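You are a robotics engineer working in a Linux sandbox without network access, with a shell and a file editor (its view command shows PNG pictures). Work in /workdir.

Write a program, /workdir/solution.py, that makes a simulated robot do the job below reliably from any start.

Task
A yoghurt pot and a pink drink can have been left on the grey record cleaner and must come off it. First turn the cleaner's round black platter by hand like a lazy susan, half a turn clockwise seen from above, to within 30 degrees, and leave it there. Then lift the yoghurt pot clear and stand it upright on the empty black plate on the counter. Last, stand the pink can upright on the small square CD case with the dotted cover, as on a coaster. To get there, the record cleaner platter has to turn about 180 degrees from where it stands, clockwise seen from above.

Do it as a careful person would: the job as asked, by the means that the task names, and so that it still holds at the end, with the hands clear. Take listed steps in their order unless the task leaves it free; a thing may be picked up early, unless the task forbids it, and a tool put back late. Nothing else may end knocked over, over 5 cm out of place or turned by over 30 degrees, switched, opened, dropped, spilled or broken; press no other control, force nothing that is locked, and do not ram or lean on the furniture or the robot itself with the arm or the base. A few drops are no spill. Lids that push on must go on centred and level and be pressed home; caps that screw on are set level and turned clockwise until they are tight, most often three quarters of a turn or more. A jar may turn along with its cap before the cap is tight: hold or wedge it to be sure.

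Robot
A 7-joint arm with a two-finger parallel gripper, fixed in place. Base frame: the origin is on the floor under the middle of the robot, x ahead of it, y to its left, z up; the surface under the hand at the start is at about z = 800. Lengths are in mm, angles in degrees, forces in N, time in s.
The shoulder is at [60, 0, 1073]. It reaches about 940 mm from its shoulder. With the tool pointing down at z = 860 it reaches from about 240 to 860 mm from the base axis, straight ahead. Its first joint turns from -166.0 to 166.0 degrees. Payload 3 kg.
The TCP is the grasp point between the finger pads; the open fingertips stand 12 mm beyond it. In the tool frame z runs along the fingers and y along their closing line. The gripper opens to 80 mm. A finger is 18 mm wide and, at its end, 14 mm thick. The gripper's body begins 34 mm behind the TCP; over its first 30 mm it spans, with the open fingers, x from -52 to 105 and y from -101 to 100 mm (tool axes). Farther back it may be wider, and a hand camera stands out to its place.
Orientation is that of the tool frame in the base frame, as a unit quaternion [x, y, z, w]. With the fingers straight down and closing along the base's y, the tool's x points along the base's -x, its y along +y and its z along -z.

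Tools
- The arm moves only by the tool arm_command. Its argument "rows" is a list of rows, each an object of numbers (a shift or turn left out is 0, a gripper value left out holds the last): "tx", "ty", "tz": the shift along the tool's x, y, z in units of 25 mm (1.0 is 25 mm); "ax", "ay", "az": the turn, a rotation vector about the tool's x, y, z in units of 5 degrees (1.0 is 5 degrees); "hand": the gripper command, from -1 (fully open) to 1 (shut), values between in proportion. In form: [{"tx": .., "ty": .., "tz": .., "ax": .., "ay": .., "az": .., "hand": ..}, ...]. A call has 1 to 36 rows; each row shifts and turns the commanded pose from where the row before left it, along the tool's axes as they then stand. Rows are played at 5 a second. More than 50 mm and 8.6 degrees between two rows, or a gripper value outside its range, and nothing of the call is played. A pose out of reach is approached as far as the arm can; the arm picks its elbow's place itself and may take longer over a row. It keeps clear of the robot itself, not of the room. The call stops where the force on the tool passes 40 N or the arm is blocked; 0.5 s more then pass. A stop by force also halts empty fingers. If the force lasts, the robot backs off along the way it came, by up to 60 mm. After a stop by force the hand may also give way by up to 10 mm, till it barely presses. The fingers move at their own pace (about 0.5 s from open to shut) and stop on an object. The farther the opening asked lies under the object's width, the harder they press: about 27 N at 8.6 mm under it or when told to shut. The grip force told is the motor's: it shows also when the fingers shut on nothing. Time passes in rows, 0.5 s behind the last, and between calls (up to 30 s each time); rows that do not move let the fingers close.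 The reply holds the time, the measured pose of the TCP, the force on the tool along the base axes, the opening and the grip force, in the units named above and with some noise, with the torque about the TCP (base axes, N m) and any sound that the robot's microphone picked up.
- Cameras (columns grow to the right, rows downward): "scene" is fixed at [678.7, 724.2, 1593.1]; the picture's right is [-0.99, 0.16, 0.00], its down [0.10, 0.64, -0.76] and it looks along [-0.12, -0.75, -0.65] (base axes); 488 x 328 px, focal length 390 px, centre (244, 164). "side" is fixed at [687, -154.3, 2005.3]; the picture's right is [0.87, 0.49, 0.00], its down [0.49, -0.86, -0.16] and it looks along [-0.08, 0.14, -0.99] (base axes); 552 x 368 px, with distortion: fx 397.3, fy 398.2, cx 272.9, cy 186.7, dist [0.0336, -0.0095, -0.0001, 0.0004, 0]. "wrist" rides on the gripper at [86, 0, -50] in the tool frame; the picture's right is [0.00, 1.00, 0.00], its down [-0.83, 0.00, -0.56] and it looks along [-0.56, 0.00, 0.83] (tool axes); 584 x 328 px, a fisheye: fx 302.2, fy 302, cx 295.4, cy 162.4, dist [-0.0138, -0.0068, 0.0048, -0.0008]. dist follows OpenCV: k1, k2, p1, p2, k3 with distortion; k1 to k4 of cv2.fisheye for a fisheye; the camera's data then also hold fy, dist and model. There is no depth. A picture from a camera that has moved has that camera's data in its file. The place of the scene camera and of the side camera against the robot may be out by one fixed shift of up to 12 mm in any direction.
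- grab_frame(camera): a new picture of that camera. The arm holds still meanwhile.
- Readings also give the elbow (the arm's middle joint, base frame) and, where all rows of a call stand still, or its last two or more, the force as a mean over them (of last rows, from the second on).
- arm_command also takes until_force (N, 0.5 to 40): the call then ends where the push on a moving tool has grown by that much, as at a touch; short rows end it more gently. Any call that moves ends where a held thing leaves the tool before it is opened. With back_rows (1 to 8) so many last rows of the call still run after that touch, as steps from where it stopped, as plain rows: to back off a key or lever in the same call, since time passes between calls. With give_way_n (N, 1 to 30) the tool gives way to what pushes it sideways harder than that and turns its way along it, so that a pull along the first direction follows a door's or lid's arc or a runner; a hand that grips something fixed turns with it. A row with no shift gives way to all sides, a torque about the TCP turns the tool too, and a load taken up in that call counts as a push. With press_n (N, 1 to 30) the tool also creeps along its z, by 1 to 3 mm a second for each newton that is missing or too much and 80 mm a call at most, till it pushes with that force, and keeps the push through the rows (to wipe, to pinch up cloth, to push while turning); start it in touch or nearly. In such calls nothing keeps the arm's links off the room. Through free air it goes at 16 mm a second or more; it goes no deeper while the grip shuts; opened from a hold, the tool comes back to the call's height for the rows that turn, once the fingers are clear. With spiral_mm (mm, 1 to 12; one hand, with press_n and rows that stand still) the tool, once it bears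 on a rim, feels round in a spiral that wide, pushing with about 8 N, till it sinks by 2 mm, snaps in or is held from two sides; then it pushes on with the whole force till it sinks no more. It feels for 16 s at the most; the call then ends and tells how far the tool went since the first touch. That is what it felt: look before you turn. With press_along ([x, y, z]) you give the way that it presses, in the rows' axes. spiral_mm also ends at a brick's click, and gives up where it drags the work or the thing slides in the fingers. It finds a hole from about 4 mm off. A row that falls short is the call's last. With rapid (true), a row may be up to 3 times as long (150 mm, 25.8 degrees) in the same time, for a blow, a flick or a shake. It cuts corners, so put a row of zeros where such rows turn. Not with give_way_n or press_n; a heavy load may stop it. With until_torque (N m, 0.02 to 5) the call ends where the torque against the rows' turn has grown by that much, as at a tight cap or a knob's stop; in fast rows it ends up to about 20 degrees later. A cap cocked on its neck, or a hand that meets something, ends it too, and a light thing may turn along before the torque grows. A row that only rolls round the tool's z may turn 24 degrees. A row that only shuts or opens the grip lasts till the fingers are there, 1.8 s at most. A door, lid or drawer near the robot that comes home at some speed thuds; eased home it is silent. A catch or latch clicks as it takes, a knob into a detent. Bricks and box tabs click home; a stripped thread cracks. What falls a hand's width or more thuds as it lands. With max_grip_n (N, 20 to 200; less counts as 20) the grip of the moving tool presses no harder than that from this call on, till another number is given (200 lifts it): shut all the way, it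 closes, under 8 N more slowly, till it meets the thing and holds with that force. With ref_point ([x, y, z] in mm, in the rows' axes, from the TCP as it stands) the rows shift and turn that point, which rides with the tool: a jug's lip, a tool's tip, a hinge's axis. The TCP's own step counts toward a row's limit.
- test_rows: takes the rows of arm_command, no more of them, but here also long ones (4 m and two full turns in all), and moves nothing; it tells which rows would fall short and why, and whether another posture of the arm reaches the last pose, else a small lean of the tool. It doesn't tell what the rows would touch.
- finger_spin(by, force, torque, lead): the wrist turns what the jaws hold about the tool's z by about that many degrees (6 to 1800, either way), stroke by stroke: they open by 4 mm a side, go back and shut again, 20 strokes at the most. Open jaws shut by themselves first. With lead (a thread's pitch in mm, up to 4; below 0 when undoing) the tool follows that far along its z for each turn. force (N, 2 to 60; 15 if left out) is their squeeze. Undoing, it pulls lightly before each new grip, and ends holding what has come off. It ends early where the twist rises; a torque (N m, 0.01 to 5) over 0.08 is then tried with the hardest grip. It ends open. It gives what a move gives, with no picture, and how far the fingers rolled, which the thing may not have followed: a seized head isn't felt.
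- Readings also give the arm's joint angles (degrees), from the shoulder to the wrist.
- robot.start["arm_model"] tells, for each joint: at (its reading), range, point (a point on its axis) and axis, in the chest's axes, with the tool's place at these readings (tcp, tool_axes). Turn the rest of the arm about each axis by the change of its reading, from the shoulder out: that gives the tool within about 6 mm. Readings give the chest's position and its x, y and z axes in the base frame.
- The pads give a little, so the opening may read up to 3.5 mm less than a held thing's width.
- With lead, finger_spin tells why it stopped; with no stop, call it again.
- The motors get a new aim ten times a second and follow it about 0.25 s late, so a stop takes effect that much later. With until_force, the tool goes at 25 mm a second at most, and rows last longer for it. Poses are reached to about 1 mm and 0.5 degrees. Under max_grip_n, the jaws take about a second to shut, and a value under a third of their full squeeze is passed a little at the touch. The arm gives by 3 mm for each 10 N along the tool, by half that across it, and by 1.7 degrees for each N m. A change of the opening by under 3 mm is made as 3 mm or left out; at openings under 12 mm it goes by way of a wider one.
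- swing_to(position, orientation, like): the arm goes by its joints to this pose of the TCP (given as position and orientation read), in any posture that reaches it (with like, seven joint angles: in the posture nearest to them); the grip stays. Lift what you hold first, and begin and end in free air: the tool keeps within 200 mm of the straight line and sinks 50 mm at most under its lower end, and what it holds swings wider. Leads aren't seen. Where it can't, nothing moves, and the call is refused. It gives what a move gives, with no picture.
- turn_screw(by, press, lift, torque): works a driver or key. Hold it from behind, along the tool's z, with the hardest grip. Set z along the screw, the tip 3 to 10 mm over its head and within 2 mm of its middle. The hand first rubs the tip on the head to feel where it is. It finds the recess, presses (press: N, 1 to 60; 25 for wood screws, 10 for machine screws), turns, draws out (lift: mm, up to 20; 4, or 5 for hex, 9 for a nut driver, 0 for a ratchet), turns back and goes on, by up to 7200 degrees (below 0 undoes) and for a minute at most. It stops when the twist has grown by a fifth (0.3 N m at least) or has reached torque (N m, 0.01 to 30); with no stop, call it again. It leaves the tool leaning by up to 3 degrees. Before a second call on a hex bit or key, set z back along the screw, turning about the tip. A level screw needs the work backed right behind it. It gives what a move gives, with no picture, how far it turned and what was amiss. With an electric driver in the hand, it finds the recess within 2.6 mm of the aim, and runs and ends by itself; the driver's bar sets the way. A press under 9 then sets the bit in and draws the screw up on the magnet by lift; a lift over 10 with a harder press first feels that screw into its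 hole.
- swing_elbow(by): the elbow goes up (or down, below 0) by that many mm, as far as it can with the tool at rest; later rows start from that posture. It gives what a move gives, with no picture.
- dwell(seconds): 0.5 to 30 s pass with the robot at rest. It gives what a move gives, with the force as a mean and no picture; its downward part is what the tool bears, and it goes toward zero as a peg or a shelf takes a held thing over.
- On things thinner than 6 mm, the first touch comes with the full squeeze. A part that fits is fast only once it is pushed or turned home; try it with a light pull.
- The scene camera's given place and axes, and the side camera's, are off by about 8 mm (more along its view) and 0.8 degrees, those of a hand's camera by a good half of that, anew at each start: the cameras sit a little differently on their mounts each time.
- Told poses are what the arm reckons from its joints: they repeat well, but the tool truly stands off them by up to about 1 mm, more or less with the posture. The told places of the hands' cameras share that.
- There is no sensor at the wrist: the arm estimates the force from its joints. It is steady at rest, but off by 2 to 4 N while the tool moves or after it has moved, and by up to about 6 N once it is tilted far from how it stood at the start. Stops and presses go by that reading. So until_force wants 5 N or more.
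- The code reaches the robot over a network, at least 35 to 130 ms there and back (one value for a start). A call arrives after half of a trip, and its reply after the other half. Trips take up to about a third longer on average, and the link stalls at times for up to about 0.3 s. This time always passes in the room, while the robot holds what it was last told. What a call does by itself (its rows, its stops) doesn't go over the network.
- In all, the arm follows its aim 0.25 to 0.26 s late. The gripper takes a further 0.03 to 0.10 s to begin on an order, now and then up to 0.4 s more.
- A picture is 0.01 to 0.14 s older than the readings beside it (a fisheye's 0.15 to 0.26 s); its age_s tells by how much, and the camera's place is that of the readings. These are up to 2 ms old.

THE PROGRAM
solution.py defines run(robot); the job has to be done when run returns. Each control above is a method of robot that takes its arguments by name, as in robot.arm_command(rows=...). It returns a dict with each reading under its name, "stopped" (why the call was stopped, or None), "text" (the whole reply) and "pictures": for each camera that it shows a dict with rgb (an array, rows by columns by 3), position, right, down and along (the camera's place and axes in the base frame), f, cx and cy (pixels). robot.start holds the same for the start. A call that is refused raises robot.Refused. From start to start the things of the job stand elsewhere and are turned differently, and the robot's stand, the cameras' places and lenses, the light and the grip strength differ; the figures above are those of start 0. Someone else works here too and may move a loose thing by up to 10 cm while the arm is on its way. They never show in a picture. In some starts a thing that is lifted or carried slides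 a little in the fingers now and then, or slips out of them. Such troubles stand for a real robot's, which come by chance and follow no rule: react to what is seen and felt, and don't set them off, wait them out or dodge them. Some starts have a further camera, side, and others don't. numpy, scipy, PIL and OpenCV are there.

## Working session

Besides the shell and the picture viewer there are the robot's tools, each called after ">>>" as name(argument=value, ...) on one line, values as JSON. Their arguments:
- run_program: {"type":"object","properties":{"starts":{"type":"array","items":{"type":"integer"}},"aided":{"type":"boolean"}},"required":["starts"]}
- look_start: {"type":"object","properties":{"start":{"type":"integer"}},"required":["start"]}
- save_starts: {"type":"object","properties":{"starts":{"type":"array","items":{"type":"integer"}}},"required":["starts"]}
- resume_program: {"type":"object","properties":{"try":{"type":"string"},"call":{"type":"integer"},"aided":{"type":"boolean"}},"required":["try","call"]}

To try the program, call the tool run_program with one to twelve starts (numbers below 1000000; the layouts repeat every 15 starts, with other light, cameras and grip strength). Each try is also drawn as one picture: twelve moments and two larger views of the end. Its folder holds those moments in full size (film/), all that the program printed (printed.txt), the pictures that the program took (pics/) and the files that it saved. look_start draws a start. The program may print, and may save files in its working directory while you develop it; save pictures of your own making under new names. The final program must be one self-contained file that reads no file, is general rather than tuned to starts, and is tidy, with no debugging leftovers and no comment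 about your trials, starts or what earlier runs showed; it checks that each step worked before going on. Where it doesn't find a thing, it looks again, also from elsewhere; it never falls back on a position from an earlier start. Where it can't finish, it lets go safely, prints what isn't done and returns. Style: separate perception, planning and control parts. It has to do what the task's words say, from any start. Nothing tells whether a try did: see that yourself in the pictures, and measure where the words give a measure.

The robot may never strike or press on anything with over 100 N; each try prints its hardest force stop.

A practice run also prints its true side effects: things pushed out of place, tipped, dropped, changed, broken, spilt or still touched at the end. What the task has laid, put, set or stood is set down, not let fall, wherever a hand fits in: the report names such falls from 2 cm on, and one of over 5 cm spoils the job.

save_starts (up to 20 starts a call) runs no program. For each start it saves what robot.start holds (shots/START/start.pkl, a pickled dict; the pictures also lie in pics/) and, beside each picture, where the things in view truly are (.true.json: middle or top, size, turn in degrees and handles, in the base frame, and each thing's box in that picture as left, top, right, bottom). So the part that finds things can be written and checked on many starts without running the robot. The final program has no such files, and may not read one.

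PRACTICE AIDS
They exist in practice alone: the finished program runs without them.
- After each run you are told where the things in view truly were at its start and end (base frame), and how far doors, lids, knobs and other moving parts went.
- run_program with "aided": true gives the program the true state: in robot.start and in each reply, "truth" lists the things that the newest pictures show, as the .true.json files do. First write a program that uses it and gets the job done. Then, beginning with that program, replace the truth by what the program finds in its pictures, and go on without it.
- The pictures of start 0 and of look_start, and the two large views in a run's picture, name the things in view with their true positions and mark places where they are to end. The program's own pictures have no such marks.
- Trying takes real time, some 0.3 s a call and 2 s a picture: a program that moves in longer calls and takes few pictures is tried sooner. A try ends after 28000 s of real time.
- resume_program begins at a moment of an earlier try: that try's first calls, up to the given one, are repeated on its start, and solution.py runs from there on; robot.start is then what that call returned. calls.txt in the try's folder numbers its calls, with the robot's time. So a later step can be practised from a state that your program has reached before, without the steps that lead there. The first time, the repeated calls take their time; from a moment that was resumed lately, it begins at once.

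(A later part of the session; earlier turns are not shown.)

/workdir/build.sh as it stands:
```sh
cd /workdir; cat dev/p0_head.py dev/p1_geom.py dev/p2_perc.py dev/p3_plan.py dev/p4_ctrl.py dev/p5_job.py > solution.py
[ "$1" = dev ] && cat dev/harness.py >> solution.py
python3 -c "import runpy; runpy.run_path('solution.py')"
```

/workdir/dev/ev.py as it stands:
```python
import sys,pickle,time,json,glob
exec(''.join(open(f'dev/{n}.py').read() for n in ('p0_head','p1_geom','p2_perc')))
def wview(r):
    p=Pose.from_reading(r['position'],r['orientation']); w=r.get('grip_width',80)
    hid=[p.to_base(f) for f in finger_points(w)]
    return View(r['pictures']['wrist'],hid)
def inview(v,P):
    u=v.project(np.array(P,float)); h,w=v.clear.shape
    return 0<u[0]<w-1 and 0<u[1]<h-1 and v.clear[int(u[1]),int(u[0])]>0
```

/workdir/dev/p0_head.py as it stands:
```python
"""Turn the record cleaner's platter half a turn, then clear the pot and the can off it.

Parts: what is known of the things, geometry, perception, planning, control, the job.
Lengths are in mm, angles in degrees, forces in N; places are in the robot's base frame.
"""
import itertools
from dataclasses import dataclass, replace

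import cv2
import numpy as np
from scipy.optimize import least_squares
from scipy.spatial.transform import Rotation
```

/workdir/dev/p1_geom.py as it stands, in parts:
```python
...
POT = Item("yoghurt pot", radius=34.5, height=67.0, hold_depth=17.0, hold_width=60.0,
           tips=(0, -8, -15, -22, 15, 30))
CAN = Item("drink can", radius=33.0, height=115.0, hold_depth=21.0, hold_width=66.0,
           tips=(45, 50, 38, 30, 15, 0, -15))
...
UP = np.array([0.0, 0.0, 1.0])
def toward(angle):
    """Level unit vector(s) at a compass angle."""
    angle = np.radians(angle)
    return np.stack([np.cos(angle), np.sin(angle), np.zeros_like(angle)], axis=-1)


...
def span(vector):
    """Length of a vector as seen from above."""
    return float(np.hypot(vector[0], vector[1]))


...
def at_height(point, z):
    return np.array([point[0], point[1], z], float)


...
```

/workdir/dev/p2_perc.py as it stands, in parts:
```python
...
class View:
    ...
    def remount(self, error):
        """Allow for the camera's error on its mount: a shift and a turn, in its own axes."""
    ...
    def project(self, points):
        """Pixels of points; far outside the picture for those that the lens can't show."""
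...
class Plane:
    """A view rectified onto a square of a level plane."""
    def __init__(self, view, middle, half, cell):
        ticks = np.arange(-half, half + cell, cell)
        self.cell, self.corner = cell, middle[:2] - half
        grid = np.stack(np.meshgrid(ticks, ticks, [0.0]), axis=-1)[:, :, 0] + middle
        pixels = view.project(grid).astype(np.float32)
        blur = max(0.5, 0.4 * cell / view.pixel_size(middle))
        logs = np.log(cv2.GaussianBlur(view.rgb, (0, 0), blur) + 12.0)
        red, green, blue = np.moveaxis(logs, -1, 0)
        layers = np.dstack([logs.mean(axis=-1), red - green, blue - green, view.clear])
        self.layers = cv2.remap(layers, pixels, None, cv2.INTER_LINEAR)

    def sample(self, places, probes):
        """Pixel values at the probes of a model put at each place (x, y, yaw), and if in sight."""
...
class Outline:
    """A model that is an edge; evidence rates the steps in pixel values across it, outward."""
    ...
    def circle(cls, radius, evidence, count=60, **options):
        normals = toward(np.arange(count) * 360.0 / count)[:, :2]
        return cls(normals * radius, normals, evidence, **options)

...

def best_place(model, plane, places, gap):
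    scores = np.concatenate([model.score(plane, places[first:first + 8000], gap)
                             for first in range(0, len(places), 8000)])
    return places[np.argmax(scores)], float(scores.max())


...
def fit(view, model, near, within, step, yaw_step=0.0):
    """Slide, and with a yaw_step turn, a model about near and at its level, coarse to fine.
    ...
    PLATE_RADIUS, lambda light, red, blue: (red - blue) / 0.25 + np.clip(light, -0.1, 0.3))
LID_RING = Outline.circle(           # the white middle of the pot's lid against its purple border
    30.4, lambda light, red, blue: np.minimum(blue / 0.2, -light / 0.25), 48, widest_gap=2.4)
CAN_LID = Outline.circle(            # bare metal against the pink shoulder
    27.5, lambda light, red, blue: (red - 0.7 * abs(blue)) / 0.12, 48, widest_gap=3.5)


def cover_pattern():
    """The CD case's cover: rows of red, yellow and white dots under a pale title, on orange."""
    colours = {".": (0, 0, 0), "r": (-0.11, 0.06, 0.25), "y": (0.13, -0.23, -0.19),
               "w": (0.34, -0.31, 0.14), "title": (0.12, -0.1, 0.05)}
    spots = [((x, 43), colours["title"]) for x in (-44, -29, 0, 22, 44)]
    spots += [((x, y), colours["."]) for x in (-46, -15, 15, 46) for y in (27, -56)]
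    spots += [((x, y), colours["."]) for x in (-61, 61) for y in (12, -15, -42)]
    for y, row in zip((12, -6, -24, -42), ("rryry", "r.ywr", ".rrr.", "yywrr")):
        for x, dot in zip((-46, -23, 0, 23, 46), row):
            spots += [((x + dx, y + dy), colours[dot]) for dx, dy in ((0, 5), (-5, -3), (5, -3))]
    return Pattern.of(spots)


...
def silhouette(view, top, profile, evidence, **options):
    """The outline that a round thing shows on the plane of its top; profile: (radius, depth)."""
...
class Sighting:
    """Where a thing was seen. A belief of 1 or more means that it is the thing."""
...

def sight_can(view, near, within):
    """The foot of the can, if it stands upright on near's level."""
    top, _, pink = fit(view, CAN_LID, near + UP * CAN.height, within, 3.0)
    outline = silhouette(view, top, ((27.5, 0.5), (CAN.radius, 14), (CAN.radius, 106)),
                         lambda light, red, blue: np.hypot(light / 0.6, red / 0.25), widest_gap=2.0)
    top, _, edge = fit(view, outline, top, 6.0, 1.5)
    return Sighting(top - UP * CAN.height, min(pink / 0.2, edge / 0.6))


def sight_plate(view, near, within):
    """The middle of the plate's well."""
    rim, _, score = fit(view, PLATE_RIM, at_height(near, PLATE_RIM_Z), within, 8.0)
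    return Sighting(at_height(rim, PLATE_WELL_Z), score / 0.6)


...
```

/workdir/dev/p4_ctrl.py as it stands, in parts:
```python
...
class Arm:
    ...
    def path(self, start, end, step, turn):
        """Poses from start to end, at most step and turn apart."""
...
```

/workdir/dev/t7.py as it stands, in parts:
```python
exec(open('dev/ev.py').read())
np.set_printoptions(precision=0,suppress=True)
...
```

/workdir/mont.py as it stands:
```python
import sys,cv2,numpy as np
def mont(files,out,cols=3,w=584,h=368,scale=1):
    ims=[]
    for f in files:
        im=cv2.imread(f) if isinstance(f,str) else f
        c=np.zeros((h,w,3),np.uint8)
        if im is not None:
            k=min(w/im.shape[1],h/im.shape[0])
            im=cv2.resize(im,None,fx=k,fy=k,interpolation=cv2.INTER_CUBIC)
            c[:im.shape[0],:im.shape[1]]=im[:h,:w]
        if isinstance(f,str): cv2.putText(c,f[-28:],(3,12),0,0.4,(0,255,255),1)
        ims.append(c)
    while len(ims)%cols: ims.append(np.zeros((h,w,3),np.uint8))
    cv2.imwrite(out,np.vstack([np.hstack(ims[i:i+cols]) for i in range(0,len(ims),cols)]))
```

View /workdir/v/z.png

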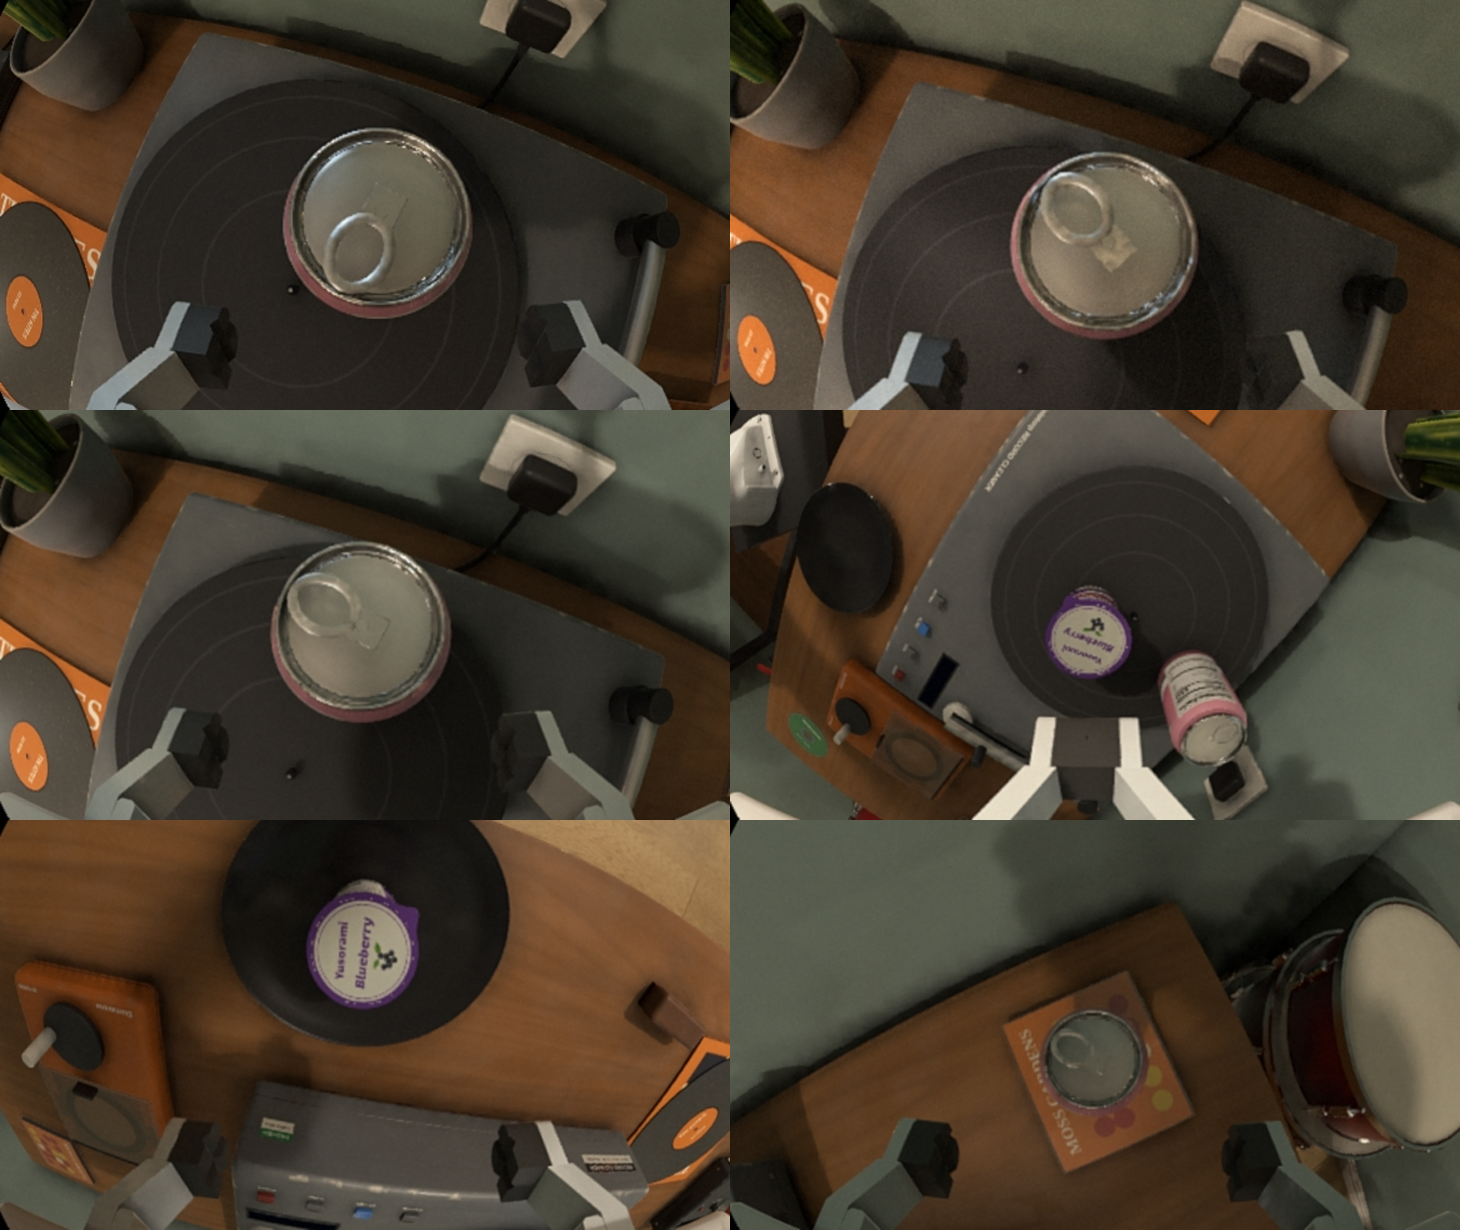

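```bash
cd /workdir && cat > solution.py <<'E'
def run(robot):
    def show(t,r): print(t, 'w',r['grip_width'],'gf',r['grip_force'],'F',r['force'],[l for l in r['text'].split('\n') if 'heard' in l])
    for w in (70,66,63,60):
        show(f'ask {w}', robot.arm_command(rows=[{'hand':1-w/40}]*3, max_grip_n=20))
    show('open', robot.arm_command(rows=[{'hand':-1}]*3))
    show('shut20', robot.arm_command(rows=[{'hand':1}]*3, max_grip_n=20))
    show('wait', robot.dwell(seconds=2))
    show('lift', robot.arm_command(rows=[{'tz':-0.3}]*3))
    show('wait', robot.dwell(seconds=2))
    show('down', robot.arm_command(rows=[{'tz':0.3}]*3))
    show('open', robot.arm_command(rows=[{'hand':-1}]*3))
E
```

```text
(no output)
```

>>> resume_program(try="runs/007_start6", call=35, aided=true)

```text
start 6: the program ran to its end; ended at 109 s after 11 calls; force stops 0; side effects: none; picture: runs/008_start6/film.png
truly, at the start (base frame, mm): record cleaner platter middle [338.0, 677.0, 924.0], turned to 0.0 degrees (shut 0.0, open 360.0); yoghurt pot middle [346.0, 718.0, 966.0], turned 60.0 degrees; side plate middle [226.0, 274.0, 810.0], turned -133.0 degrees; drink can middle [264.0, 628.0, 989.0], turned -144.0 degrees; compact disc case middle [881.0, 304.0, 805.0], turned 44.0 degrees; record cleaner power button middle [389.0, 389.0, 913.0], slid to -0.0 (shut 0.0, open 2.0); record cleaner turn button middle [361.0, 417.0, 913.0], slid to -0.0 (shut 0.0, open 2.0); record cleaner velvet lips middle [471.0, 492.0, 935.0], slid to -0.0 (shut 0.0, open 4.0); record cleaner fluid button middle [332.0, 445.0, 913.0], slid to -0.0 (shut 0.0, open 2.0); record cleaner suction arm middle [516.0, 537.0, 948.0], turned to 0.0 degrees (shut 0.0, open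 50.0); record cleaner vacuum button middle [304.0, 474.0, 913.0], slid to -0.0 (shut 0.0, open 2.0); disc polisher crank middle [500.0, 196.0, 850.0], turned to 0.0 degrees (shut 0.0, open 360.0); disc polisher lid middle [586.0, 289.0, 842.0], turned to -0.0 degrees (shut 0.0, open 105.0); disc polisher middle [552.0, 255.0, 820.0], turned -45.0 degrees
truly, at the end (base frame, mm): record cleaner platter middle [338.0, 677.0, 924.0], turned to 179.6 degrees (shut 0.0, open 360.0); yoghurt pot middle [330.0, 636.0, 966.0], turned -120.0 degrees; side plate middle [226.0, 274.0, 810.0], turned -133.0 degrees; drink can middle [411.0, 727.0, 989.0], turned 36.0 degrees; compact disc case middle [881.0, 304.0, 805.0], turned 44.0 degrees; record cleaner middle [361.0, 629.0, 867.0], turned -45.0 degrees; record cleaner vacuum button middle [304.0, 474.0, 913.0], slid to -0.0 (shut 0.0, open 2.0); record cleaner fluid button middle [332.0, 445.0, 913.0], slid to -0.0 (shut 0.0, open 2.0); record cleaner velvet lips middle [471.0, 492.0, 935.0], slid to -0.0 (shut 0.0, open 4.0); record cleaner suction arm middle [516.0, 537.0, 948.0], turned to 0.0 degrees (shut 0.0, open 50.0); record cleaner turn button middle [361.0, 417.0, 913.0], slid to -0.0 (shut 0.0, open 2.0); record cleaner power button middle [389.0, 389.0, 913.0], slid to -0.0 (shut 0.0, open 2.0); record cleaner plug middle [586.0, 784.0, 940.0], turned -45.0 degrees; record cleaner cord middle [553.0, 772.0, 836.0]; velvet record brush middle [0.0, 495.0, 816.0], turned 125.0 degrees
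truly, parts that move: record cleaner platter turns from 0 (shut) to 360 (open) degrees: 0 at the start, -0.3 to 180 on the way, 179.6 at the end; record cleaner power button slides from 0 (shut) to 2 (open) mm: -0 at the start, -0 to -0 on the way, -0 at the end; record cleaner turn button slides from 0 (shut) to 2 (open) mm: -0 at the start, -0 to -0 on the way, -0 at the end; record cleaner velvet lips slides from 0 (shut) to 4 (open) mm: -0 at the start, -0 to -0 on the way, -0 at the end; record cleaner fluid button slides from 0 (shut) to 2 (open) mm: -0 at the start, -0 to -0 on the way, -0 at the end; record cleaner suction arm turns from 0 (shut) to 50 (open) degrees: 0 at the start, 0 to 0 on the way, 0 at the end; record cleaner vacuum button slides from 0 (shut) to 2 (open) mm: -0 at the start, -0 to -0 on the way, -0 at the end; disc polisher crank turns from 0 (shut) to 360 (open) degrees: 0 at the start, 0 to 0 on the way, 0 at the end
ask 70 w 70.0 gf 0.1 F [1.5, -1.2, 0.2] []
ask 66 w 66.0 gf 0.0 F [1.5, -1.3, 0.2] []
ask 63 w 63.0 gf 0.0 F [1.5, -1.2, 0.2] []
ask 60 w 61.3 gf 7.3 F [1.4, -1.1, 0.3] []
open w 80.0 gf 0.1 F [1.4, -1.2, 0.2] []
shut20 w 60.2 gf 16.7 F [1.4, -1.1, 0.3] []
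wait w 60.2 gf 16.6 F [1.4, -1.1, 0.3] []
lift w 60.2 gf 16.7 F [0.7, -1.8, -2.1] []
wait w 60.2 gf 17.3 F [1.0, -1.7, -2.0] []
down w 60.1 gf 18.5 F [0.7, -1.4, 1.3] []
open w 80.0 gf 0.1 F [0.8, -2.1, 1.7] []
```

```bash
cd /workdir && cat > solution.py <<'E'
def run(robot):
    def show(t,r): print(t, 'w',r['grip_width'],'gf',r['grip_force'],[l for l in r['text'].split('\n') if 'heard' in l])
    for w in (59,58,57,55):
        show(f'ask {w}', robot.arm_command(rows=[{'hand':1-w/40}]*3, max_grip_n=20))
        robot.arm_command(rows=[{'hand':-0.8}]*2)
    for f in (20,23,26,29,32,36,40,200):
        show(f'shut {f}', robot.arm_command(rows=[{'hand':1}]*4, max_grip_n=f))
E
```

```text
(no output)
```

>>> resume_program(try="runs/007_start6", call=35)

```text
start 6: the program ran to its end; ended at 114 s after 16 calls; force stops 0; side effects: yoghurt cup broken; yoghurt cup is still touched; yoghurt cup was dragged, not carried; picture: runs/009_start6/film.png
truly, at the start (base frame, mm): record cleaner platter middle [338.0, 677.0, 924.0], turned to 0.0 degrees (shut 0.0, open 360.0); yoghurt pot middle [346.0, 718.0, 966.0], turned 60.0 degrees; side plate middle [226.0, 274.0, 810.0], turned -133.0 degrees; drink can middle [264.0, 628.0, 989.0], turned -144.0 degrees; compact disc case middle [881.0, 304.0, 805.0], turned 44.0 degrees; record cleaner power button middle [389.0, 389.0, 913.0], slid to -0.0 (shut 0.0, open 2.0); record cleaner turn button middle [361.0, 417.0, 913.0], slid to -0.0 (shut 0.0, open 2.0); record cleaner velvet lips middle [471.0, 492.0, 935.0], slid to -0.0 (shut 0.0, open 4.0); record cleaner fluid button middle [332.0, 445.0, 913.0], slid to -0.0 (shut 0.0, open 2.0); record cleaner suction arm middle [516.0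, 537.0, 948.0], turned to 0.0 degrees (shut 0.0, open 50.0); record cleaner vacuum button middle [304.0, 474.0, 913.0], slid to -0.0 (shut 0.0, open 2.0); disc polisher crank middle [500.0, 196.0, 850.0], turned to 0.0 degrees (shut 0.0, open 360.0); disc polisher lid middle [586.0, 289.0, 842.0], turned to -0.0 degrees (shut 0.0, open 105.0); disc polisher middle [552.0, 255.0, 820.0], turned -45.0 degrees
truly, at the end (base frame, mm): record cleaner platter middle [338.0, 677.0, 924.0], turned to 179.6 degrees (shut 0.0, open 360.0); yoghurt pot middle [330.0, 636.0, 966.0], turned -120.0 degrees; side plate middle [226.0, 274.0, 810.0], turned -133.0 degrees; drink can middle [411.0, 727.0, 989.0], turned 36.0 degrees; compact disc case middle [881.0, 304.0, 805.0], turned 44.0 degrees; record cleaner middle [361.0, 629.0, 867.0], turned -45.0 degrees; record cleaner vacuum button middle [304.0, 474.0, 913.0], slid to -0.0 (shut 0.0, open 2.0); record cleaner fluid button middle [332.0, 445.0, 913.0], slid to -0.0 (shut 0.0, open 2.0); record cleaner velvet lips middle [471.0, 492.0, 935.0], slid to -0.0 (shut 0.0, open 4.0); record cleaner suction arm middle [516.0, 537.0, 948.0], turned to 0.0 degrees (shut 0.0, open 50.0); record cleaner turn button middle [361.0, 417.0, 913.0], slid to -0.0 (shut 0.0, open 2.0); record cleaner power button middle [389.0, 389.0, 913.0], slid to -0.0 (shut 0.0, open 2.0); record cleaner plug middle [586.0, 784.0, 940.0], turned -45.0 degrees; record cleaner cord middle [553.0, 772.0, 836.0]; velvet record brush middle [0.0, 495.0, 816.0], turned 125.0 degrees
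truly, parts that move: record cleaner platter turns from 0 (shut) to 360 (open) degrees: 0 at the start, 0 to 179.7 on the way, 179.6 at the end; record cleaner power button slides from 0 (shut) to 2 (open) mm: -0 at the start, -0 to -0 on the way, -0 at the end; record cleaner turn button slides from 0 (shut) to 2 (open) mm: -0 at the start, -0 to -0 on the way, -0 at the end; record cleaner velvet lips slides from 0 (shut) to 4 (open) mm: -0 at the start, -0 to -0 on the way, -0 at the end; record cleaner fluid button slides from 0 (shut) to 2 (open) mm: -0 at the start, -0 to -0 on the way, -0 at the end; record cleaner suction arm turns from 0 (shut) to 50 (open) degrees: 0 at the start, 0 to 0 on the way, 0 at the end; record cleaner vacuum button slides from 0 (shut) to 2 (open) mm: -0 at the start, -0 to -0 on the way, -0 at the end; disc polisher crank turns from 0 (shut) to 360 (open) degrees: 0 at the start, 0 to 0 on the way, 0 at the end
ask 59 w 61.0 gf 10.9 []
ask 58 w 60.6 gf 12.9 []
ask 57 w 60.4 gf 14.0 []
ask 55 w 60.1 gf 18.1 []
shut 20 w 60.1 gf 18.6 []
shut 23 w 59.6 gf 20.8 []
shut 26 w 59.6 gf 20.7 []
shut 29 w 57.7 gf 23.2 []
shut 32 w 56.3 gf 24.9 []
shut 36 w 51.5 gf 31.3 ['heard: crack']
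shut 40 w 51.5 gf 30.9 []
shut 200 w 51.5 gf 31.0 []
```

>>> resume_program(try="runs/007_start7", call=47)

```text
start 7: the program ran to its end; ended at 150 s after 16 calls; force stops 0; side effects: yoghurt cup broken; yoghurt cup is still touched; yoghurt cup was dragged, not carried; picture: runs/010_start7/film.png
truly, at the start (base frame, mm): record cleaner platter middle [338.0, 748.0, 924.0], turned to 0.0 degrees (shut 0.0, open 360.0); yoghurt pot middle [377.0, 800.0, 966.0], turned -96.0 degrees; side plate middle [165.0, 375.0, 810.0], turned 44.0 degrees; drink can middle [253.0, 733.0, 989.0], turned -59.0 degrees; compact disc case middle [884.0, 387.0, 805.0], turned -153.0 degrees; record cleaner power button middle [389.0, 460.0, 913.0], slid to -0.0 (shut 0.0, open 2.0); disc polisher crank middle [500.0, 266.0, 850.0], turned to 0.0 degrees (shut 0.0, open 360.0); record cleaner turn button middle [361.0, 488.0, 913.0], slid to -0.0 (shut 0.0, open 2.0); disc polisher lid middle [586.0, 360.0, 842.0], turned to -0.0 degrees (shut 0.0, open 105.0); record cleaner velvet lips middle [471.0, 563.0, 935.0], slid to -0.0 (shut 0.0, open 4.0); disc polisher middle [552.0, 325.0, 820.0], turned -45.0 degrees; record cleaner fluid button middle [332.0, 516.0, 913.0], slid to -0.0 (shut 0.0, open 2.0); record cleaner suction arm middle [516.0, 608.0, 948.0], turned to 0.0 degrees (shut 0.0, open 50.0); record cleaner vacuum button middle [304.0, 544.0, 913.0], slid to -0.0 (shut 0.0, open 2.0)
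truly, at the end (base frame, mm): record cleaner platter middle [338.0, 748.0, 924.0], turned to 175.1 degrees (shut 0.0, open 360.0); yoghurt pot middle [303.0, 693.0, 966.0], turned 90.0 degrees; side plate middle [165.0, 375.0, 810.0], turned 44.0 degrees; drink can middle [421.0, 771.0, 989.0], turned 126.0 degrees; compact disc case middle [884.0, 387.0, 805.0], turned -153.0 degrees; record cleaner middle [361.0, 700.0, 867.0], turned -45.0 degrees; record cleaner vacuum button middle [304.0, 544.0, 913.0], slid to -0.0 (shut 0.0, open 2.0); record cleaner fluid button middle [332.0, 516.0, 913.0], slid to -0.0 (shut 0.0, open 2.0); record cleaner velvet lips middle [471.0, 563.0, 935.0], slid to -0.0 (shut 0.0, open 4.0); record cleaner suction arm middle [516.0, 608.0, 948.0], turned to 0.0 degrees (shut 0.0, open 50.0); record cleaner plug middle [586.0, 855.0, 940.0], turned -45.0 degrees; record cleaner cord middle [553.0, 843.0, 836.0]; velvet record brush middle [0.0, 566.0, 816.0], turned 125.0 degrees; album middle [-71.0, 863.0, 807.0], turned -155.0 degrees; record sleeve middle [-71.0, 863.0, 803.0], turned -42.0 degrees
truly, parts that move: record cleaner platter turns from 0 (shut) to 360 (open) degrees: 0 at the start, -0.4 to 175.2 on the way, 175.1 at the end; record cleaner power button slides from 0 (shut) to 2 (open) mm: -0 at the start, -0 to -0 on the way, -0 at the end; disc polisher crank turns from 0 (shut) to 360 (open) degrees: 0 at the start, 0 to 0 on the way, 0 at the end; record cleaner turn button slides from 0 (shut) to 2 (open) mm: -0 at the start, -0 to -0 on the way, -0 at the end; disc polisher lid turns from 0 (shut) to 105 (open) degrees: -0 at the start, -0 to -0 on the way, -0 at the end; record cleaner velvet lips slides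 from 0 (shut) to 4 (open) mm: -0 at the start, -0 to -0 on the way, -0 at the end; record cleaner fluid button slides from 0 (shut) to 2 (open) mm: -0 at the start, -0 to -0 on the way, -0 at the end; record cleaner suction arm turns from 0 (shut) to 50 (open) degrees: 0 at the start, 0 to 0 on the way, 0 at the end
ask 59 w 61.1 gf 15.2 []
ask 58 w 60.8 gf 19.0 []
ask 57 w 60.8 gf 18.9 []
ask 55 w 60.8 gf 18.6 []
shut 20 w 60.8 gf 18.8 []
shut 23 w 60.8 gf 20.1 []
shut 26 w 60.5 gf 24.1 []
shut 29 w 60.5 gf 24.1 []
shut 32 w 60.5 gf 23.6 []
shut 36 w 59.5 gf 29.0 []
shut 40 w 55.2 gf 36.5 ['heard: crack']
shut 200 w 55.2 gf 35.5 []
```

>>> resume_program(try="runs/007_start4", call=31)

```text
start 4: the program ran to its end; ended at 103 s after 16 calls; force stops 0; side effects: yoghurt cup is still touched; picture: runs/011_start4/film.png
truly, at the start (base frame, mm): record cleaner platter middle [338.0, 677.0, 924.0], turned to -0.0 degrees (shut 0.0, open 360.0); yoghurt pot middle [347.0, 777.0, 966.0], turned 122.0 degrees; side plate middle [175.0, 333.0, 810.0], turned 114.0 degrees; drink can middle [265.0, 634.0, 989.0], turned -162.0 degrees; compact disc case middle [902.0, 258.0, 805.0], turned 148.0 degrees; record cleaner vacuum button middle [304.0, 474.0, 913.0], slid to -0.0 (shut 0.0, open 2.0); record cleaner fluid button middle [332.0, 445.0, 913.0], slid to -0.0 (shut 0.0, open 2.0); record cleaner turn button middle [361.0, 417.0, 913.0], slid to -0.0 (shut 0.0, open 2.0); record cleaner power button middle [389.0, 389.0, 913.0], slid to -0.0 (shut 0.0, open 2.0); record cleaner velvet lips middle [471.0, 492.0, 935.0], slid to -0.0 (shut 0.0, open 4.0); record cleaner suction arm middle [516.0, 537.0, 948.0], turned to 0.0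 degrees (shut 0.0, open 50.0); record cleaner middle [361.0, 629.0, 867.0], turned -45.0 degrees; velvet record brush middle [0.0, 495.0, 816.0], turned 125.0 degrees
truly, at the end (base frame, mm): record cleaner platter middle [338.0, 677.0, 924.0], turned to 181.0 degrees (shut 0.0, open 360.0); yoghurt pot middle [327.0, 578.0, 966.0], turned -59.0 degrees; side plate middle [175.0, 333.0, 810.0], turned 114.0 degrees; drink can middle [412.0, 719.0, 989.0], turned 17.0 degrees; compact disc case middle [902.0, 258.0, 805.0], turned 148.0 degrees; record cleaner vacuum button middle [304.0, 474.0, 913.0], slid to -0.0 (shut 0.0, open 2.0); record cleaner middle [361.0, 629.0, 867.0], turned -45.0 degrees; record cleaner fluid button middle [332.0, 445.0, 913.0], slid to -0.0 (shut 0.0, open 2.0); record cleaner velvet lips middle [471.0, 492.0, 935.0], slid to -0.0 (shut 0.0, open 4.0); record cleaner turn button middle [361.0, 417.0, 913.0], slid to -0.0 (shut 0.0, open 2.0); record cleaner suction arm middle [516.0, 537.0, 948.0], turned to 0.0 degrees (shut 0.0, open 50.0); record cleaner power button middle [389.0, 389.0, 913.0], slid to -0.0 (shut 0.0, open 2.0); record cleaner plug middle [586.0, 784.0, 940.0], turned -45.0 degrees; record cleaner cord middle [554.0, 772.0, 836.0]; velvet record brush middle [0.0, 495.0, 816.0], turned 125.0 degrees; disc polisher lid middle [586.0, 289.0, 842.0], turned to -0.0 degrees (shut 0.0, open 105.0)
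truly, parts that move: record cleaner platter turns from 0 (shut) to 360 (open) degrees: -0 at the start, -0.4 to 181.4 on the way, 181 at the end; record cleaner vacuum button slides from 0 (shut) to 2 (open) mm: -0 at the start, -0 to -0 on the way, -0 at the end; record cleaner fluid button slides from 0 (shut) to 2 (open) mm: -0 at the start, -0 to -0 on the way, -0 at the end; record cleaner turn button slides from 0 (shut) to 2 (open) mm: -0 at the start, -0 to -0 on the way, -0 at the end; record cleaner power button slides from 0 (shut) to 2 (open) mm: -0 at the start, -0 to -0 on the way, -0 at the end; record cleaner velvet lips slides from 0 (shut) to 4 (open) mm: -0 at the start, -0 to -0 on the way, -0 at the end; record cleaner suction arm turns from 0 (shut) to 50 (open) degrees: 0 at the start, 0 to 0 on the way, 0 at the end; disc polisher lid turns from 0 (shut) to 105 (open) degrees: -0 at the start, -0 to -0 on the way, -0 at the end
ask 59 w 61.6 gf 7.9 []
ask 58 w 61.5 gf 9.6 []
ask 57 w 61.3 gf 11.9 []
ask 55 w 60.6 gf 19.9 []
shut 20 w 60.6 gf 20.4 []
shut 23 w 60.6 gf 20.3 []
shut 26 w 60.6 gf 20.2 []
shut 29 w 60.6 gf 20.8 []
shut 32 w 60.6 gf 20.4 []
shut 36 w 60.6 gf 20.4 []
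shut 40 w 60.6 gf 20.2 []
shut 200 w 60.6 gf 20.9 []
```

```bash
cd /workdir && bash build.sh dev; cat > dev/t8.py <<'E'
exec(open('dev/ev.py').read())
import os
files=sorted(glob.glob(sys.argv[2] if len(sys.argv)>2 else 'runs/00[5-7]*/log.pkl'))
which=sys.argv[1]
name,item,sight={'can':('drink can',CAN,sight_can),'pot':('yoghurt pot',POT,sight_pot)}[which]
rng=np.random.default_rng(0)
good=[];bad=[];false=[];t0=time.time();n=0
for f in files:
    L=pickle.load(open(f,'rb')); tr=open(os.path.dirname(f)+'/trace.txt').read()
    import re
    m=re.findall(r'mount \[(.*?)\]',tr)
    if not m: continue
    err=np.array(m[-1].split(),float)
    for r in L[1:]:
        if 'wrist' not in r['pictures'] or 'known' not in r: continue
        v=wview(r).remount(err)
        t=[x for x in r.get('truth',[]) if x['name']==name]
        k=r['known'].get(name)
        if not k: continue
        foot=np.array(k['centre'],float)-UP*item.height/2
        lv=[z for z in (932,806,810) if abs(foot[2]-z)<3]
        if not lv or 50<r['grip_width']<70: continue
        foot[2]=min(lv,key=lambda z:abs(z-foot[2]))
        top=foot+UP*item.height
        vis=bool(t) and np.mean([inview(v,top+toward(a)*30) for a in np.arange(0,360,30.)])>0.7
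        near=foot+np.r_[rng.uniform(-60,60,2),0]
        s=sight(v,near,140.); n+=1
        e=span(s.position-foot); d=np.linalg.norm(v.origin-top)
        if vis:
            if e<6 and s.belief>=1: good.append((s.belief,e))
            else: bad.append((f[5:-8],r['call'],round(s.belief,2),round(e,1),round(d)))
        if e>10: false.append((round(s.belief,2),f[5:-8],r['call']))
        far=foot+toward(rng.uniform(0,360))*215
        s=sight(v,far,140.)
        if span(s.position-foot)>10: false.append((round(s.belief,2),f[5:-8],r['call'],np.round(s.position[:2]).tolist()))
g=np.array(good); print('good',len(g),'belief pct',np.round(np.percentile(g[:,0],[0,5,25,50]),2),'err',np.round(np.percentile(g[:,1],[50,90,100]),1),'time',(time.time()-t0)/n/2)
print('missed',len(bad),bad[:40]); print('false',sorted(false,key=lambda x:-x[0])[:8])
E
python3 dev/t8.py can; python3 dev/t8.py pot
```

```text
Traceback (most recent call last):
  File "/workdir/dev/t8.py", line 9, in <module>
    L=pickle.load(open(f,'rb')); tr=open(os.path.dirname(f)+'/trace.txt').read()
                                    ~~~~^^^^^^^^^^^^^^^^^^^^^^^^^^^^^^^^^
FileNotFoundError: [Errno 2] No such file or directory: 'runs/005_start0/trace.txt'
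Traceback (most recent call last):
  File "/workdir/dev/t8.py", line 9, in <module>
    L=pickle.load(open(f,'rb')); tr=open(os.path.dirname(f)+'/trace.txt').read()
                                    ~~~~^^^^^^^^^^^^^^^^^^^^^^^^^^^^^^^^^
FileNotFoundError: [Errno 2] No such file or directory: 'runs/005_start0/trace.txt'
```

```bash
cd /workdir && sed -i 's/runs\/00\[5-7\]/runs\/00[6-7]/' dev/t8.py; python3 dev/t8.py can; python3 dev/t8.py pot
```

```text
good 51 belief pct [1.15 1.17 1.23 1.31] err [1.  1.9 3.3] time 0.0688299374146895
missed 19 [('007_start1', 25, 0.67, 79.8, 220), ('007_start1', 46, 0.42, 107.1, 112), ('007_start1', 50, 0.38, 104.0, 112), ('007_start1', 54, 0.44, 119.3, 112), ('007_start4', 49, 0.53, 136.7, 114), ('007_start4', 53, 0.53, 113.7, 113), ('007_start4', 57, 0.55, 113.5, 114), ('007_start5', 25, 0.86, 54.1, 307), ('007_start6', 25, 0.77, 64.3, 313), ('007_start6', 31, 0.66, 69.3, 237), ('007_start6', 68, 0.93, 1.0, 211), ('007_start7', 23, 0.46, 103.7, 344), ('007_start7', 36, 0.81, 67.8, 344), ('007_start7', 64, 0.53, 147.7, 116), ('007_start7', 68, 0.54, 120.6, 115), ('007_start7', 72, 0.6, 127.1, 116), ('007_start9', 32, 0.5, 63.8, 322), ('007_start9', 43, 0.56, 126.2, 345), ('007_start9', 92, 1.04, 6.1, 210)]
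false [(1.1, '007_start6', 33), (1.04, '007_start1', 27), (0.98, '007_start1', 27, [640.0, 250.0]), (0.94, '007_start6', 31, [199.0, 862.0]), (0.94, '007_start9', 52), (0.86, '007_start5', 25), (0.83, '007_start4', 47, [228.0, 1066.0]), (0.82, '007_start9', 52, [188.0, 823.0])]
good 57 belief pct [1.06 1.53 1.61 1.63] err [1.1 2.4 3.1] time 0.049282521551305594
missed 1 [('007_start6', 48, 0.55, 3.1, 204)]
false [(1.55, '007_start4', 6, [85.0, 743.0]), (1.54, '007_start2', 6, [118.0, 783.0]), (1.54, '007_start6', 11, [86.0, 746.0]), (1.39, '006_start9', 6, [74.0, 808.0]), (0.7, '007_start5', 9, [609.0, 273.0]), (0.67, '006_start9', 13, [205.0, 777.0]), (0.66, '007_start6', 28, [363.0, 468.0]), (0.65, '007_start9', 15, [206.0, 776.0])]
```

```bash
cd /workdir && python3 - <<'E'
exec(open('dev/ev.py').read())
from mont import mont
ims=[]
for s,c,P in ((4,6,(85,743,999)),(6,33,None),(1,27,(640,250,1047)),(7,23,None),(9,92,None),(1,25,None)):
    L=pickle.load(open(f'runs/007_start{s}/log.pkl','rb'))
    r=[x for x in L if x.get('call')==c][0]
    im=np.ascontiguousarray(r['pictures']['wrist']['rgb'][...,::-1])
    if P:
        u=wview(r).project(np.array(P,float)); cv2.circle(im,(int(u[0]),int(u[1])),4,(0,255,0),1)
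    ims.append(im)
mont(ims,'v/z.png',2,730,410)
E
```

```text
(no output)
```

View /workdir/v/z.png

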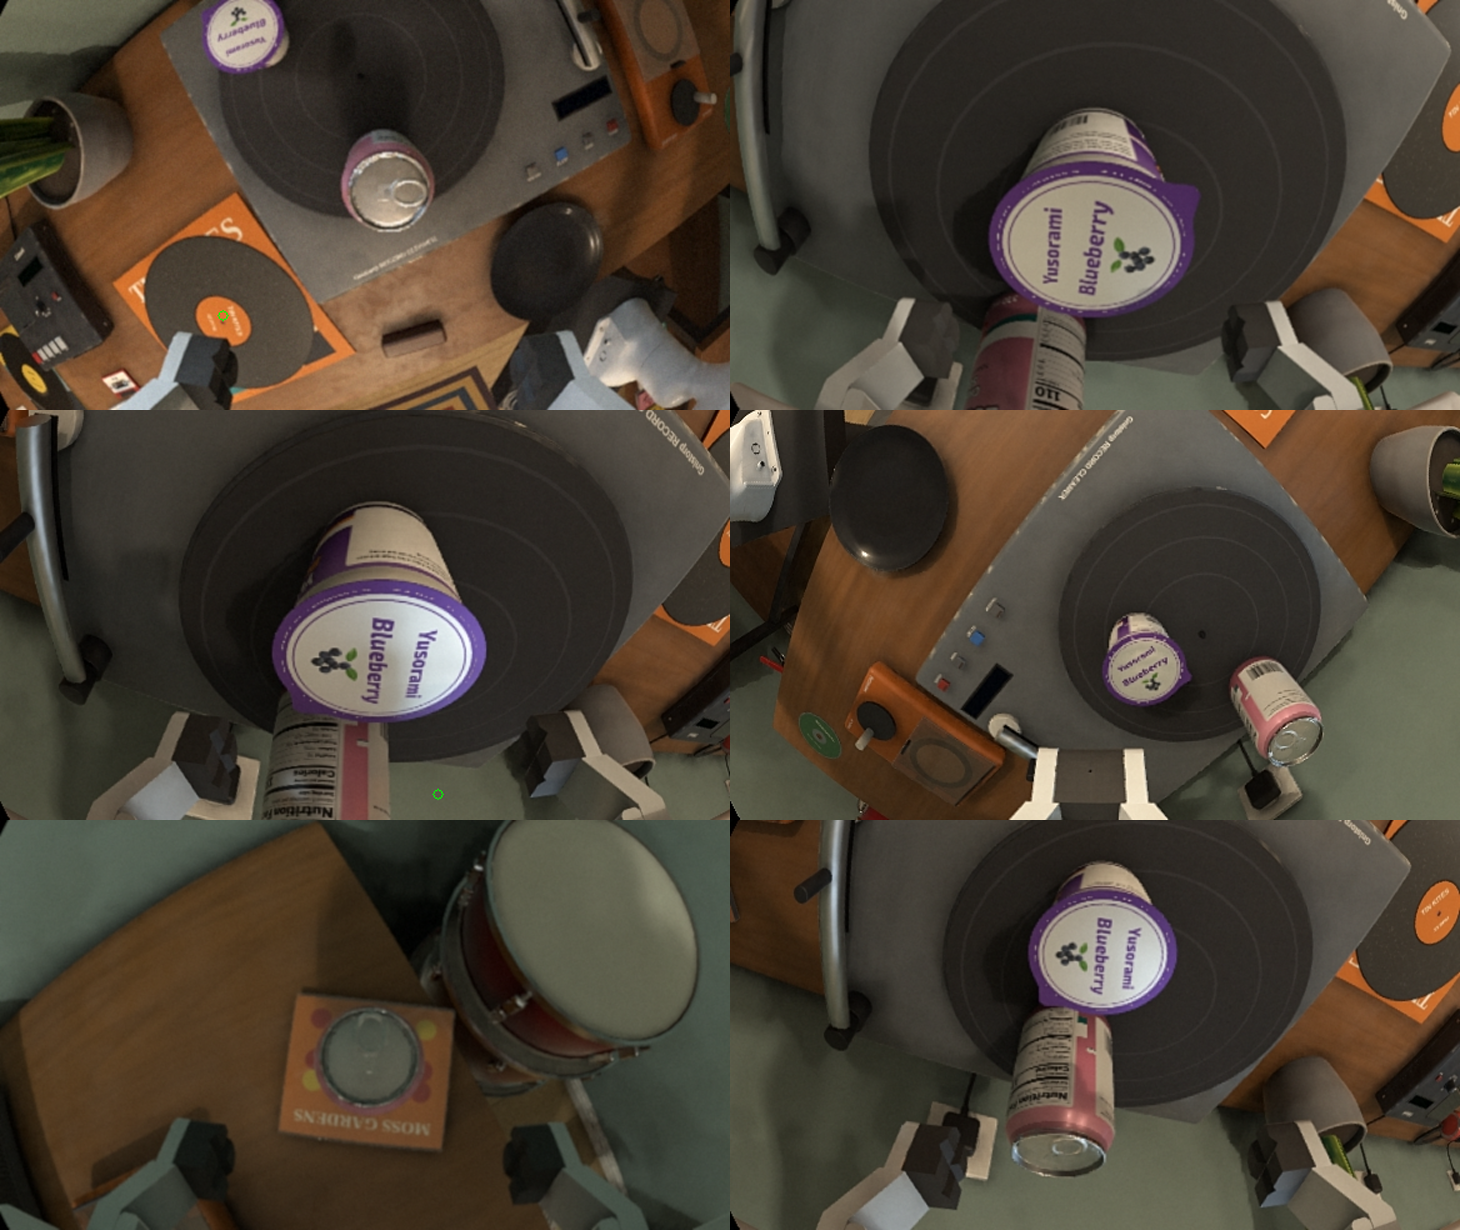

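```bash
cd /workdir && python3 - <<'E'
exec(open('dev/ev.py').read())
import re
def prof(s,c,name,item,sight,rs,z=932):
    L=pickle.load(open(f'runs/007_start{s}/log.pkl','rb')); tr=open(f'runs/007_start{s}/trace.txt').read()
    err=np.array(re.findall(r'mount \[(.*?)\]',tr)[-1].split(),float)
    r=[x for x in L if x.get('call')==c][0]; v=wview(r).remount(err)
    f=sight(v,at_height(r['known'][name]['centre'],z),10.).position
    P=Plane(v,f+UP*item.height,50,0.4)
    print(s,c,name)
    out=[]
    for R in rs:
        val,_=P.sample(np.array([[f[0],f[1],0.]]),toward(np.arange(0,360,5.))[:,:2]*R)
        out.append(np.median(val[0],axis=0))
    out=np.array(out)
    for k in range(3): print(' '.join(f'{x:5.2f}' for x in out[:,k]))
rs=np.arange(24,37,.75); print(' '.join(f'{x:5.1f}' for x in rs))
prof(6,33,'yoghurt pot',POT,sight_pot,rs); prof(6,31,'yoghurt pot',POT,sight_pot,rs); prof(6,48,'yoghurt pot',POT,sight_pot,rs,806); prof(6,28,'yoghurt pot',POT,sight_pot,rs)
prof(6,51,'drink can',CAN,sight_can,rs); prof(6,28,'drink can',CAN,sight_can,rs)
E
grep -h -A1 -E "TRUE yoghurt.*840" runs/007_start*/trace.txt | grep sight_pot
```

```text
 24.0  24.8  25.5  26.2  27.0  27.8  28.5  29.2  30.0  30.8  31.5  32.2  33.0  33.8  34.5  35.2  36.0  36.8
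6 33 yoghurt pot
 5.10  5.10  5.11  5.11  5.10  5.03  4.87  5.05  5.08  4.76  4.41  4.48  4.41  4.35  4.35  4.27  4.06  3.98
 0.05  0.05  0.06  0.06  0.06  0.08  0.12  0.09  0.08  0.18  0.35  0.33  0.38  0.44  0.43  0.34  0.17  0.10
-0.14 -0.15 -0.14 -0.14 -0.12 -0.08 -0.03 -0.06 -0.05  0.12  0.40  0.44  0.50  0.57  0.54  0.39  0.15 -0.04
6 31 yoghurt pot
 5.00  5.00  5.01  5.00  4.95  4.86  4.90  4.95  4.77  4.48  4.34  4.32  4.28  4.24  4.14  3.98  3.88  3.84
 0.05  0.05  0.05  0.06  0.08  0.10  0.10  0.10  0.15  0.27  0.36  0.40  0.42  0.41  0.35  0.25  0.17  0.09
-0.15 -0.15 -0.15 -0.13 -0.10 -0.08 -0.06 -0.04  0.06  0.24  0.41  0.50  0.54  0.52  0.42  0.28  0.09 -0.05
6 48 yoghurt pot
 4.99  4.97  4.96  4.94  4.89  4.81  4.75  4.74  4.50  4.35  4.23  4.18  4.12  3.99  3.72  3.65  3.64  3.64
 0.07  0.07  0.07  0.08  0.09  0.10  0.11  0.13  0.19  0.25  0.34  0.38  0.38  0.33  0.24  0.13  0.09  0.09
-0.15 -0.15 -0.15 -0.13 -0.10 -0.07 -0.04  0.01  0.10  0.24  0.38  0.46  0.45  0.39  0.23  0.02 -0.08 -0.10
6 28 yoghurt pot
 5.16  5.17  5.16  5.14  5.09  5.07  5.05  5.01  4.88  4.69  4.55  4.45  4.37  4.29  4.18  4.05  3.95  3.89
 0.08  0.08  0.08  0.09  0.10  0.11  0.12  0.14  0.19  0.27  0.35  0.41  0.41  0.39  0.35  0.31  0.23  0.15
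-0.16 -0.15 -0.14 -0.13 -0.11 -0.09 -0.05 -0.00  0.08  0.20  0.33  0.43  0.46  0.43  0.39  0.31  0.19  0.06
6 51 drink can
 4.54  4.41  4.37  4.46  4.61  4.58  4.43  4.31  4.26  4.03  3.80  3.78  3.78  3.77  3.78  3.78  3.78  3.80
 0.06  0.06  0.06  0.07  0.09  0.17  0.27  0.30  0.27  0.22  0.16  0.09  0.08  0.07  0.06  0.05  0.06  0.06
-0.15 -0.15 -0.16 -0.15 -0.12 -0.11 -0.08 -0.06 -0.05 -0.07 -0.10 -0.12 -0.11 -0.11 -0.11 -0.11 -0.11 -0.11
6 28 drink can
 4.62  4.53  4.50  4.58  4.58  4.52  4.49  4.44  4.35  4.14  4.01  3.90  3.87  3.87  3.85  3.82  3.79  3.79
 0.03  0.03  0.04  0.05  0.07  0.13  0.22  0.29  0.31  0.31  0.31  0.30  0.29  0.27  0.24  0.19  0.14  0.12
-0.14 -0.14 -0.14 -0.13 -0.12 -0.11 -0.08 -0.06 -0.06 -0.07 -0.09 -0.10 -0.11 -0.10 -0.11 -0.11 -0.11 -0.12
    sight_pot 1.55 [372.0, 54.0, 806.0] err [-0.4, -0.6]
    sight_pot 1.64 [175.0, 332.0, 806.0] err [0.7, 1.1]
    sight_pot 0.55 [222.0, 273.0, 806.0] err [-1.7, 2.6]
    sight_pot 1.06 [165.0, 374.0, 806.0] err [-0.3, 0.3]
    sight_pot 1.62 [157.0, 410.0, 806.0] err [-0.4, 0.7]
```

```bash
cd /workdir && python3 - <<'E'
p='dev/p2_perc.py'; s=open(p).read()
s=s.replace('''        self.cell, self.corner = cell, middle[:2] - half
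''','''        self.cell, self.corner = cell, middle[:2] - half
        self.nadir, self.camera_height = view.origin[:2], view.origin[2] - middle[2]
''')
s=s.replace('''def best_place(model''','''class CanTop:
    """A model of the can's top: a bare metal lid, and a pink shoulder where the lid leaves it free."""
    LID, RIM, SHOULDER, DEPTH = 23.5, 27.5, 31.0, 9.0
    SPOKES = toward(np.arange(0.0, 360.0, 7.5))[:, :2]
    size = 55.0

    def score(self, plane, places, gap):
        shrink = plane.camera_height / (plane.camera_height + self.DEPTH)
        drift = (plane.nadir - places[:, :2]) * (1.0 - shrink)
        ring = self.SPOKES * self.SHOULDER * shrink
        lid, lid_seen = plane.sample(places, self.SPOKES * self.LID)
        shoulder, seen = plane.sample(places + np.pad(drift, ((0, 0), (0, 1))), ring)
        seen &= lid_seen & (np.linalg.norm(drift[:, None] + ring, axis=-1) > self.RIM + 1.0)
        _, red, blue = np.moveaxis(shoulder - lid, -1, 0)
        votes = np.tanh((red - 0.03 - 1.2 * abs(blue - 0.07)) / 0.1) * seen
        return votes.sum(axis=1) / np.maximum(seen.sum(axis=1), 0.45 * len(self.SPOKES))


def best_place(model''')
old=s[s.index("LID_RING = "):s.index("def cover_pattern")]
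s=s.replace(old,'''LID_RING = Outline.circle(           # the white middle of the pot's lid against its purple border
    30.4, lambda light, red, blue: np.min([blue / 0.2, red / 0.08, -light / 0.25], axis=0), 48,
    widest_gap=2.4)


''')
old=s[s.index("def sight_can"):s.index("def sight_plate")]
s=s.replace(old,'''def sight_can(view, near, within):
    """The foot of the can, if it stands upright on near's level."""
    top, _, pink = fit(view, CanTop(), near + UP * CAN.height, within, 2.5)
    outline = silhouette(view, top, ((CanTop.RIM, 0.5), (CAN.radius, 14), (CAN.radius, 106)),
                         lambda light, red, blue: np.hypot(light / 0.6, red / 0.25), widest_gap=2.0)
    top, _, edge = fit(view, outline, top, 7.5, 1.5)
    if DBG: DBG.append((pink,edge))
    return Sighting(top - UP * CAN.height, min(pink / 0.55, edge / 0.55))


''')
s+="DBG=[]\n"
open(p,'w').write(s)
E
python3 dev/t8.py can; python3 dev/t8.py pot
```

```text
good 69 belief pct [1.07 1.15 1.32 1.4 ] err [0.9 2.3 4.1] time 0.10998975038528443
missed 1 [('007_start9', 92, 1.14, 6.1, 210)]
false [(0.95, '007_start9', 52, [167.0, 848.0]), (0.77, '007_start6', 33), (0.75, '007_start7', 45, [176.0, 815.0]), (0.66, '007_start6', 11, [-87.0, 582.0]), (0.64, '007_start1', 27), (0.62, '007_start4', 8), (0.62, '007_start9', 52), (0.61, '007_start4', 29)]
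good 57 belief pct [1.01 1.48 1.61 1.63] err [1.1 2.4 3.1] time 0.06013298359784213
missed 1 [('007_start6', 48, 0.5, 3.1, 204)]
false [(0.54, '007_start9', 23, [251.0, 696.0]), (0.46, '007_start6', 31, [211.0, 914.0]), (0.39, '007_start4', 27, [212.0, 894.0]), (0.33, '007_start7', 9), (0.29, '007_start1', 22, [784.0, 231.0]), (0.27, '007_start6', 14, [233.0, 632.0]), (0.23, '007_start4', 29, [360.0, 696.0]), (0.23, '007_start5', 9)]
```

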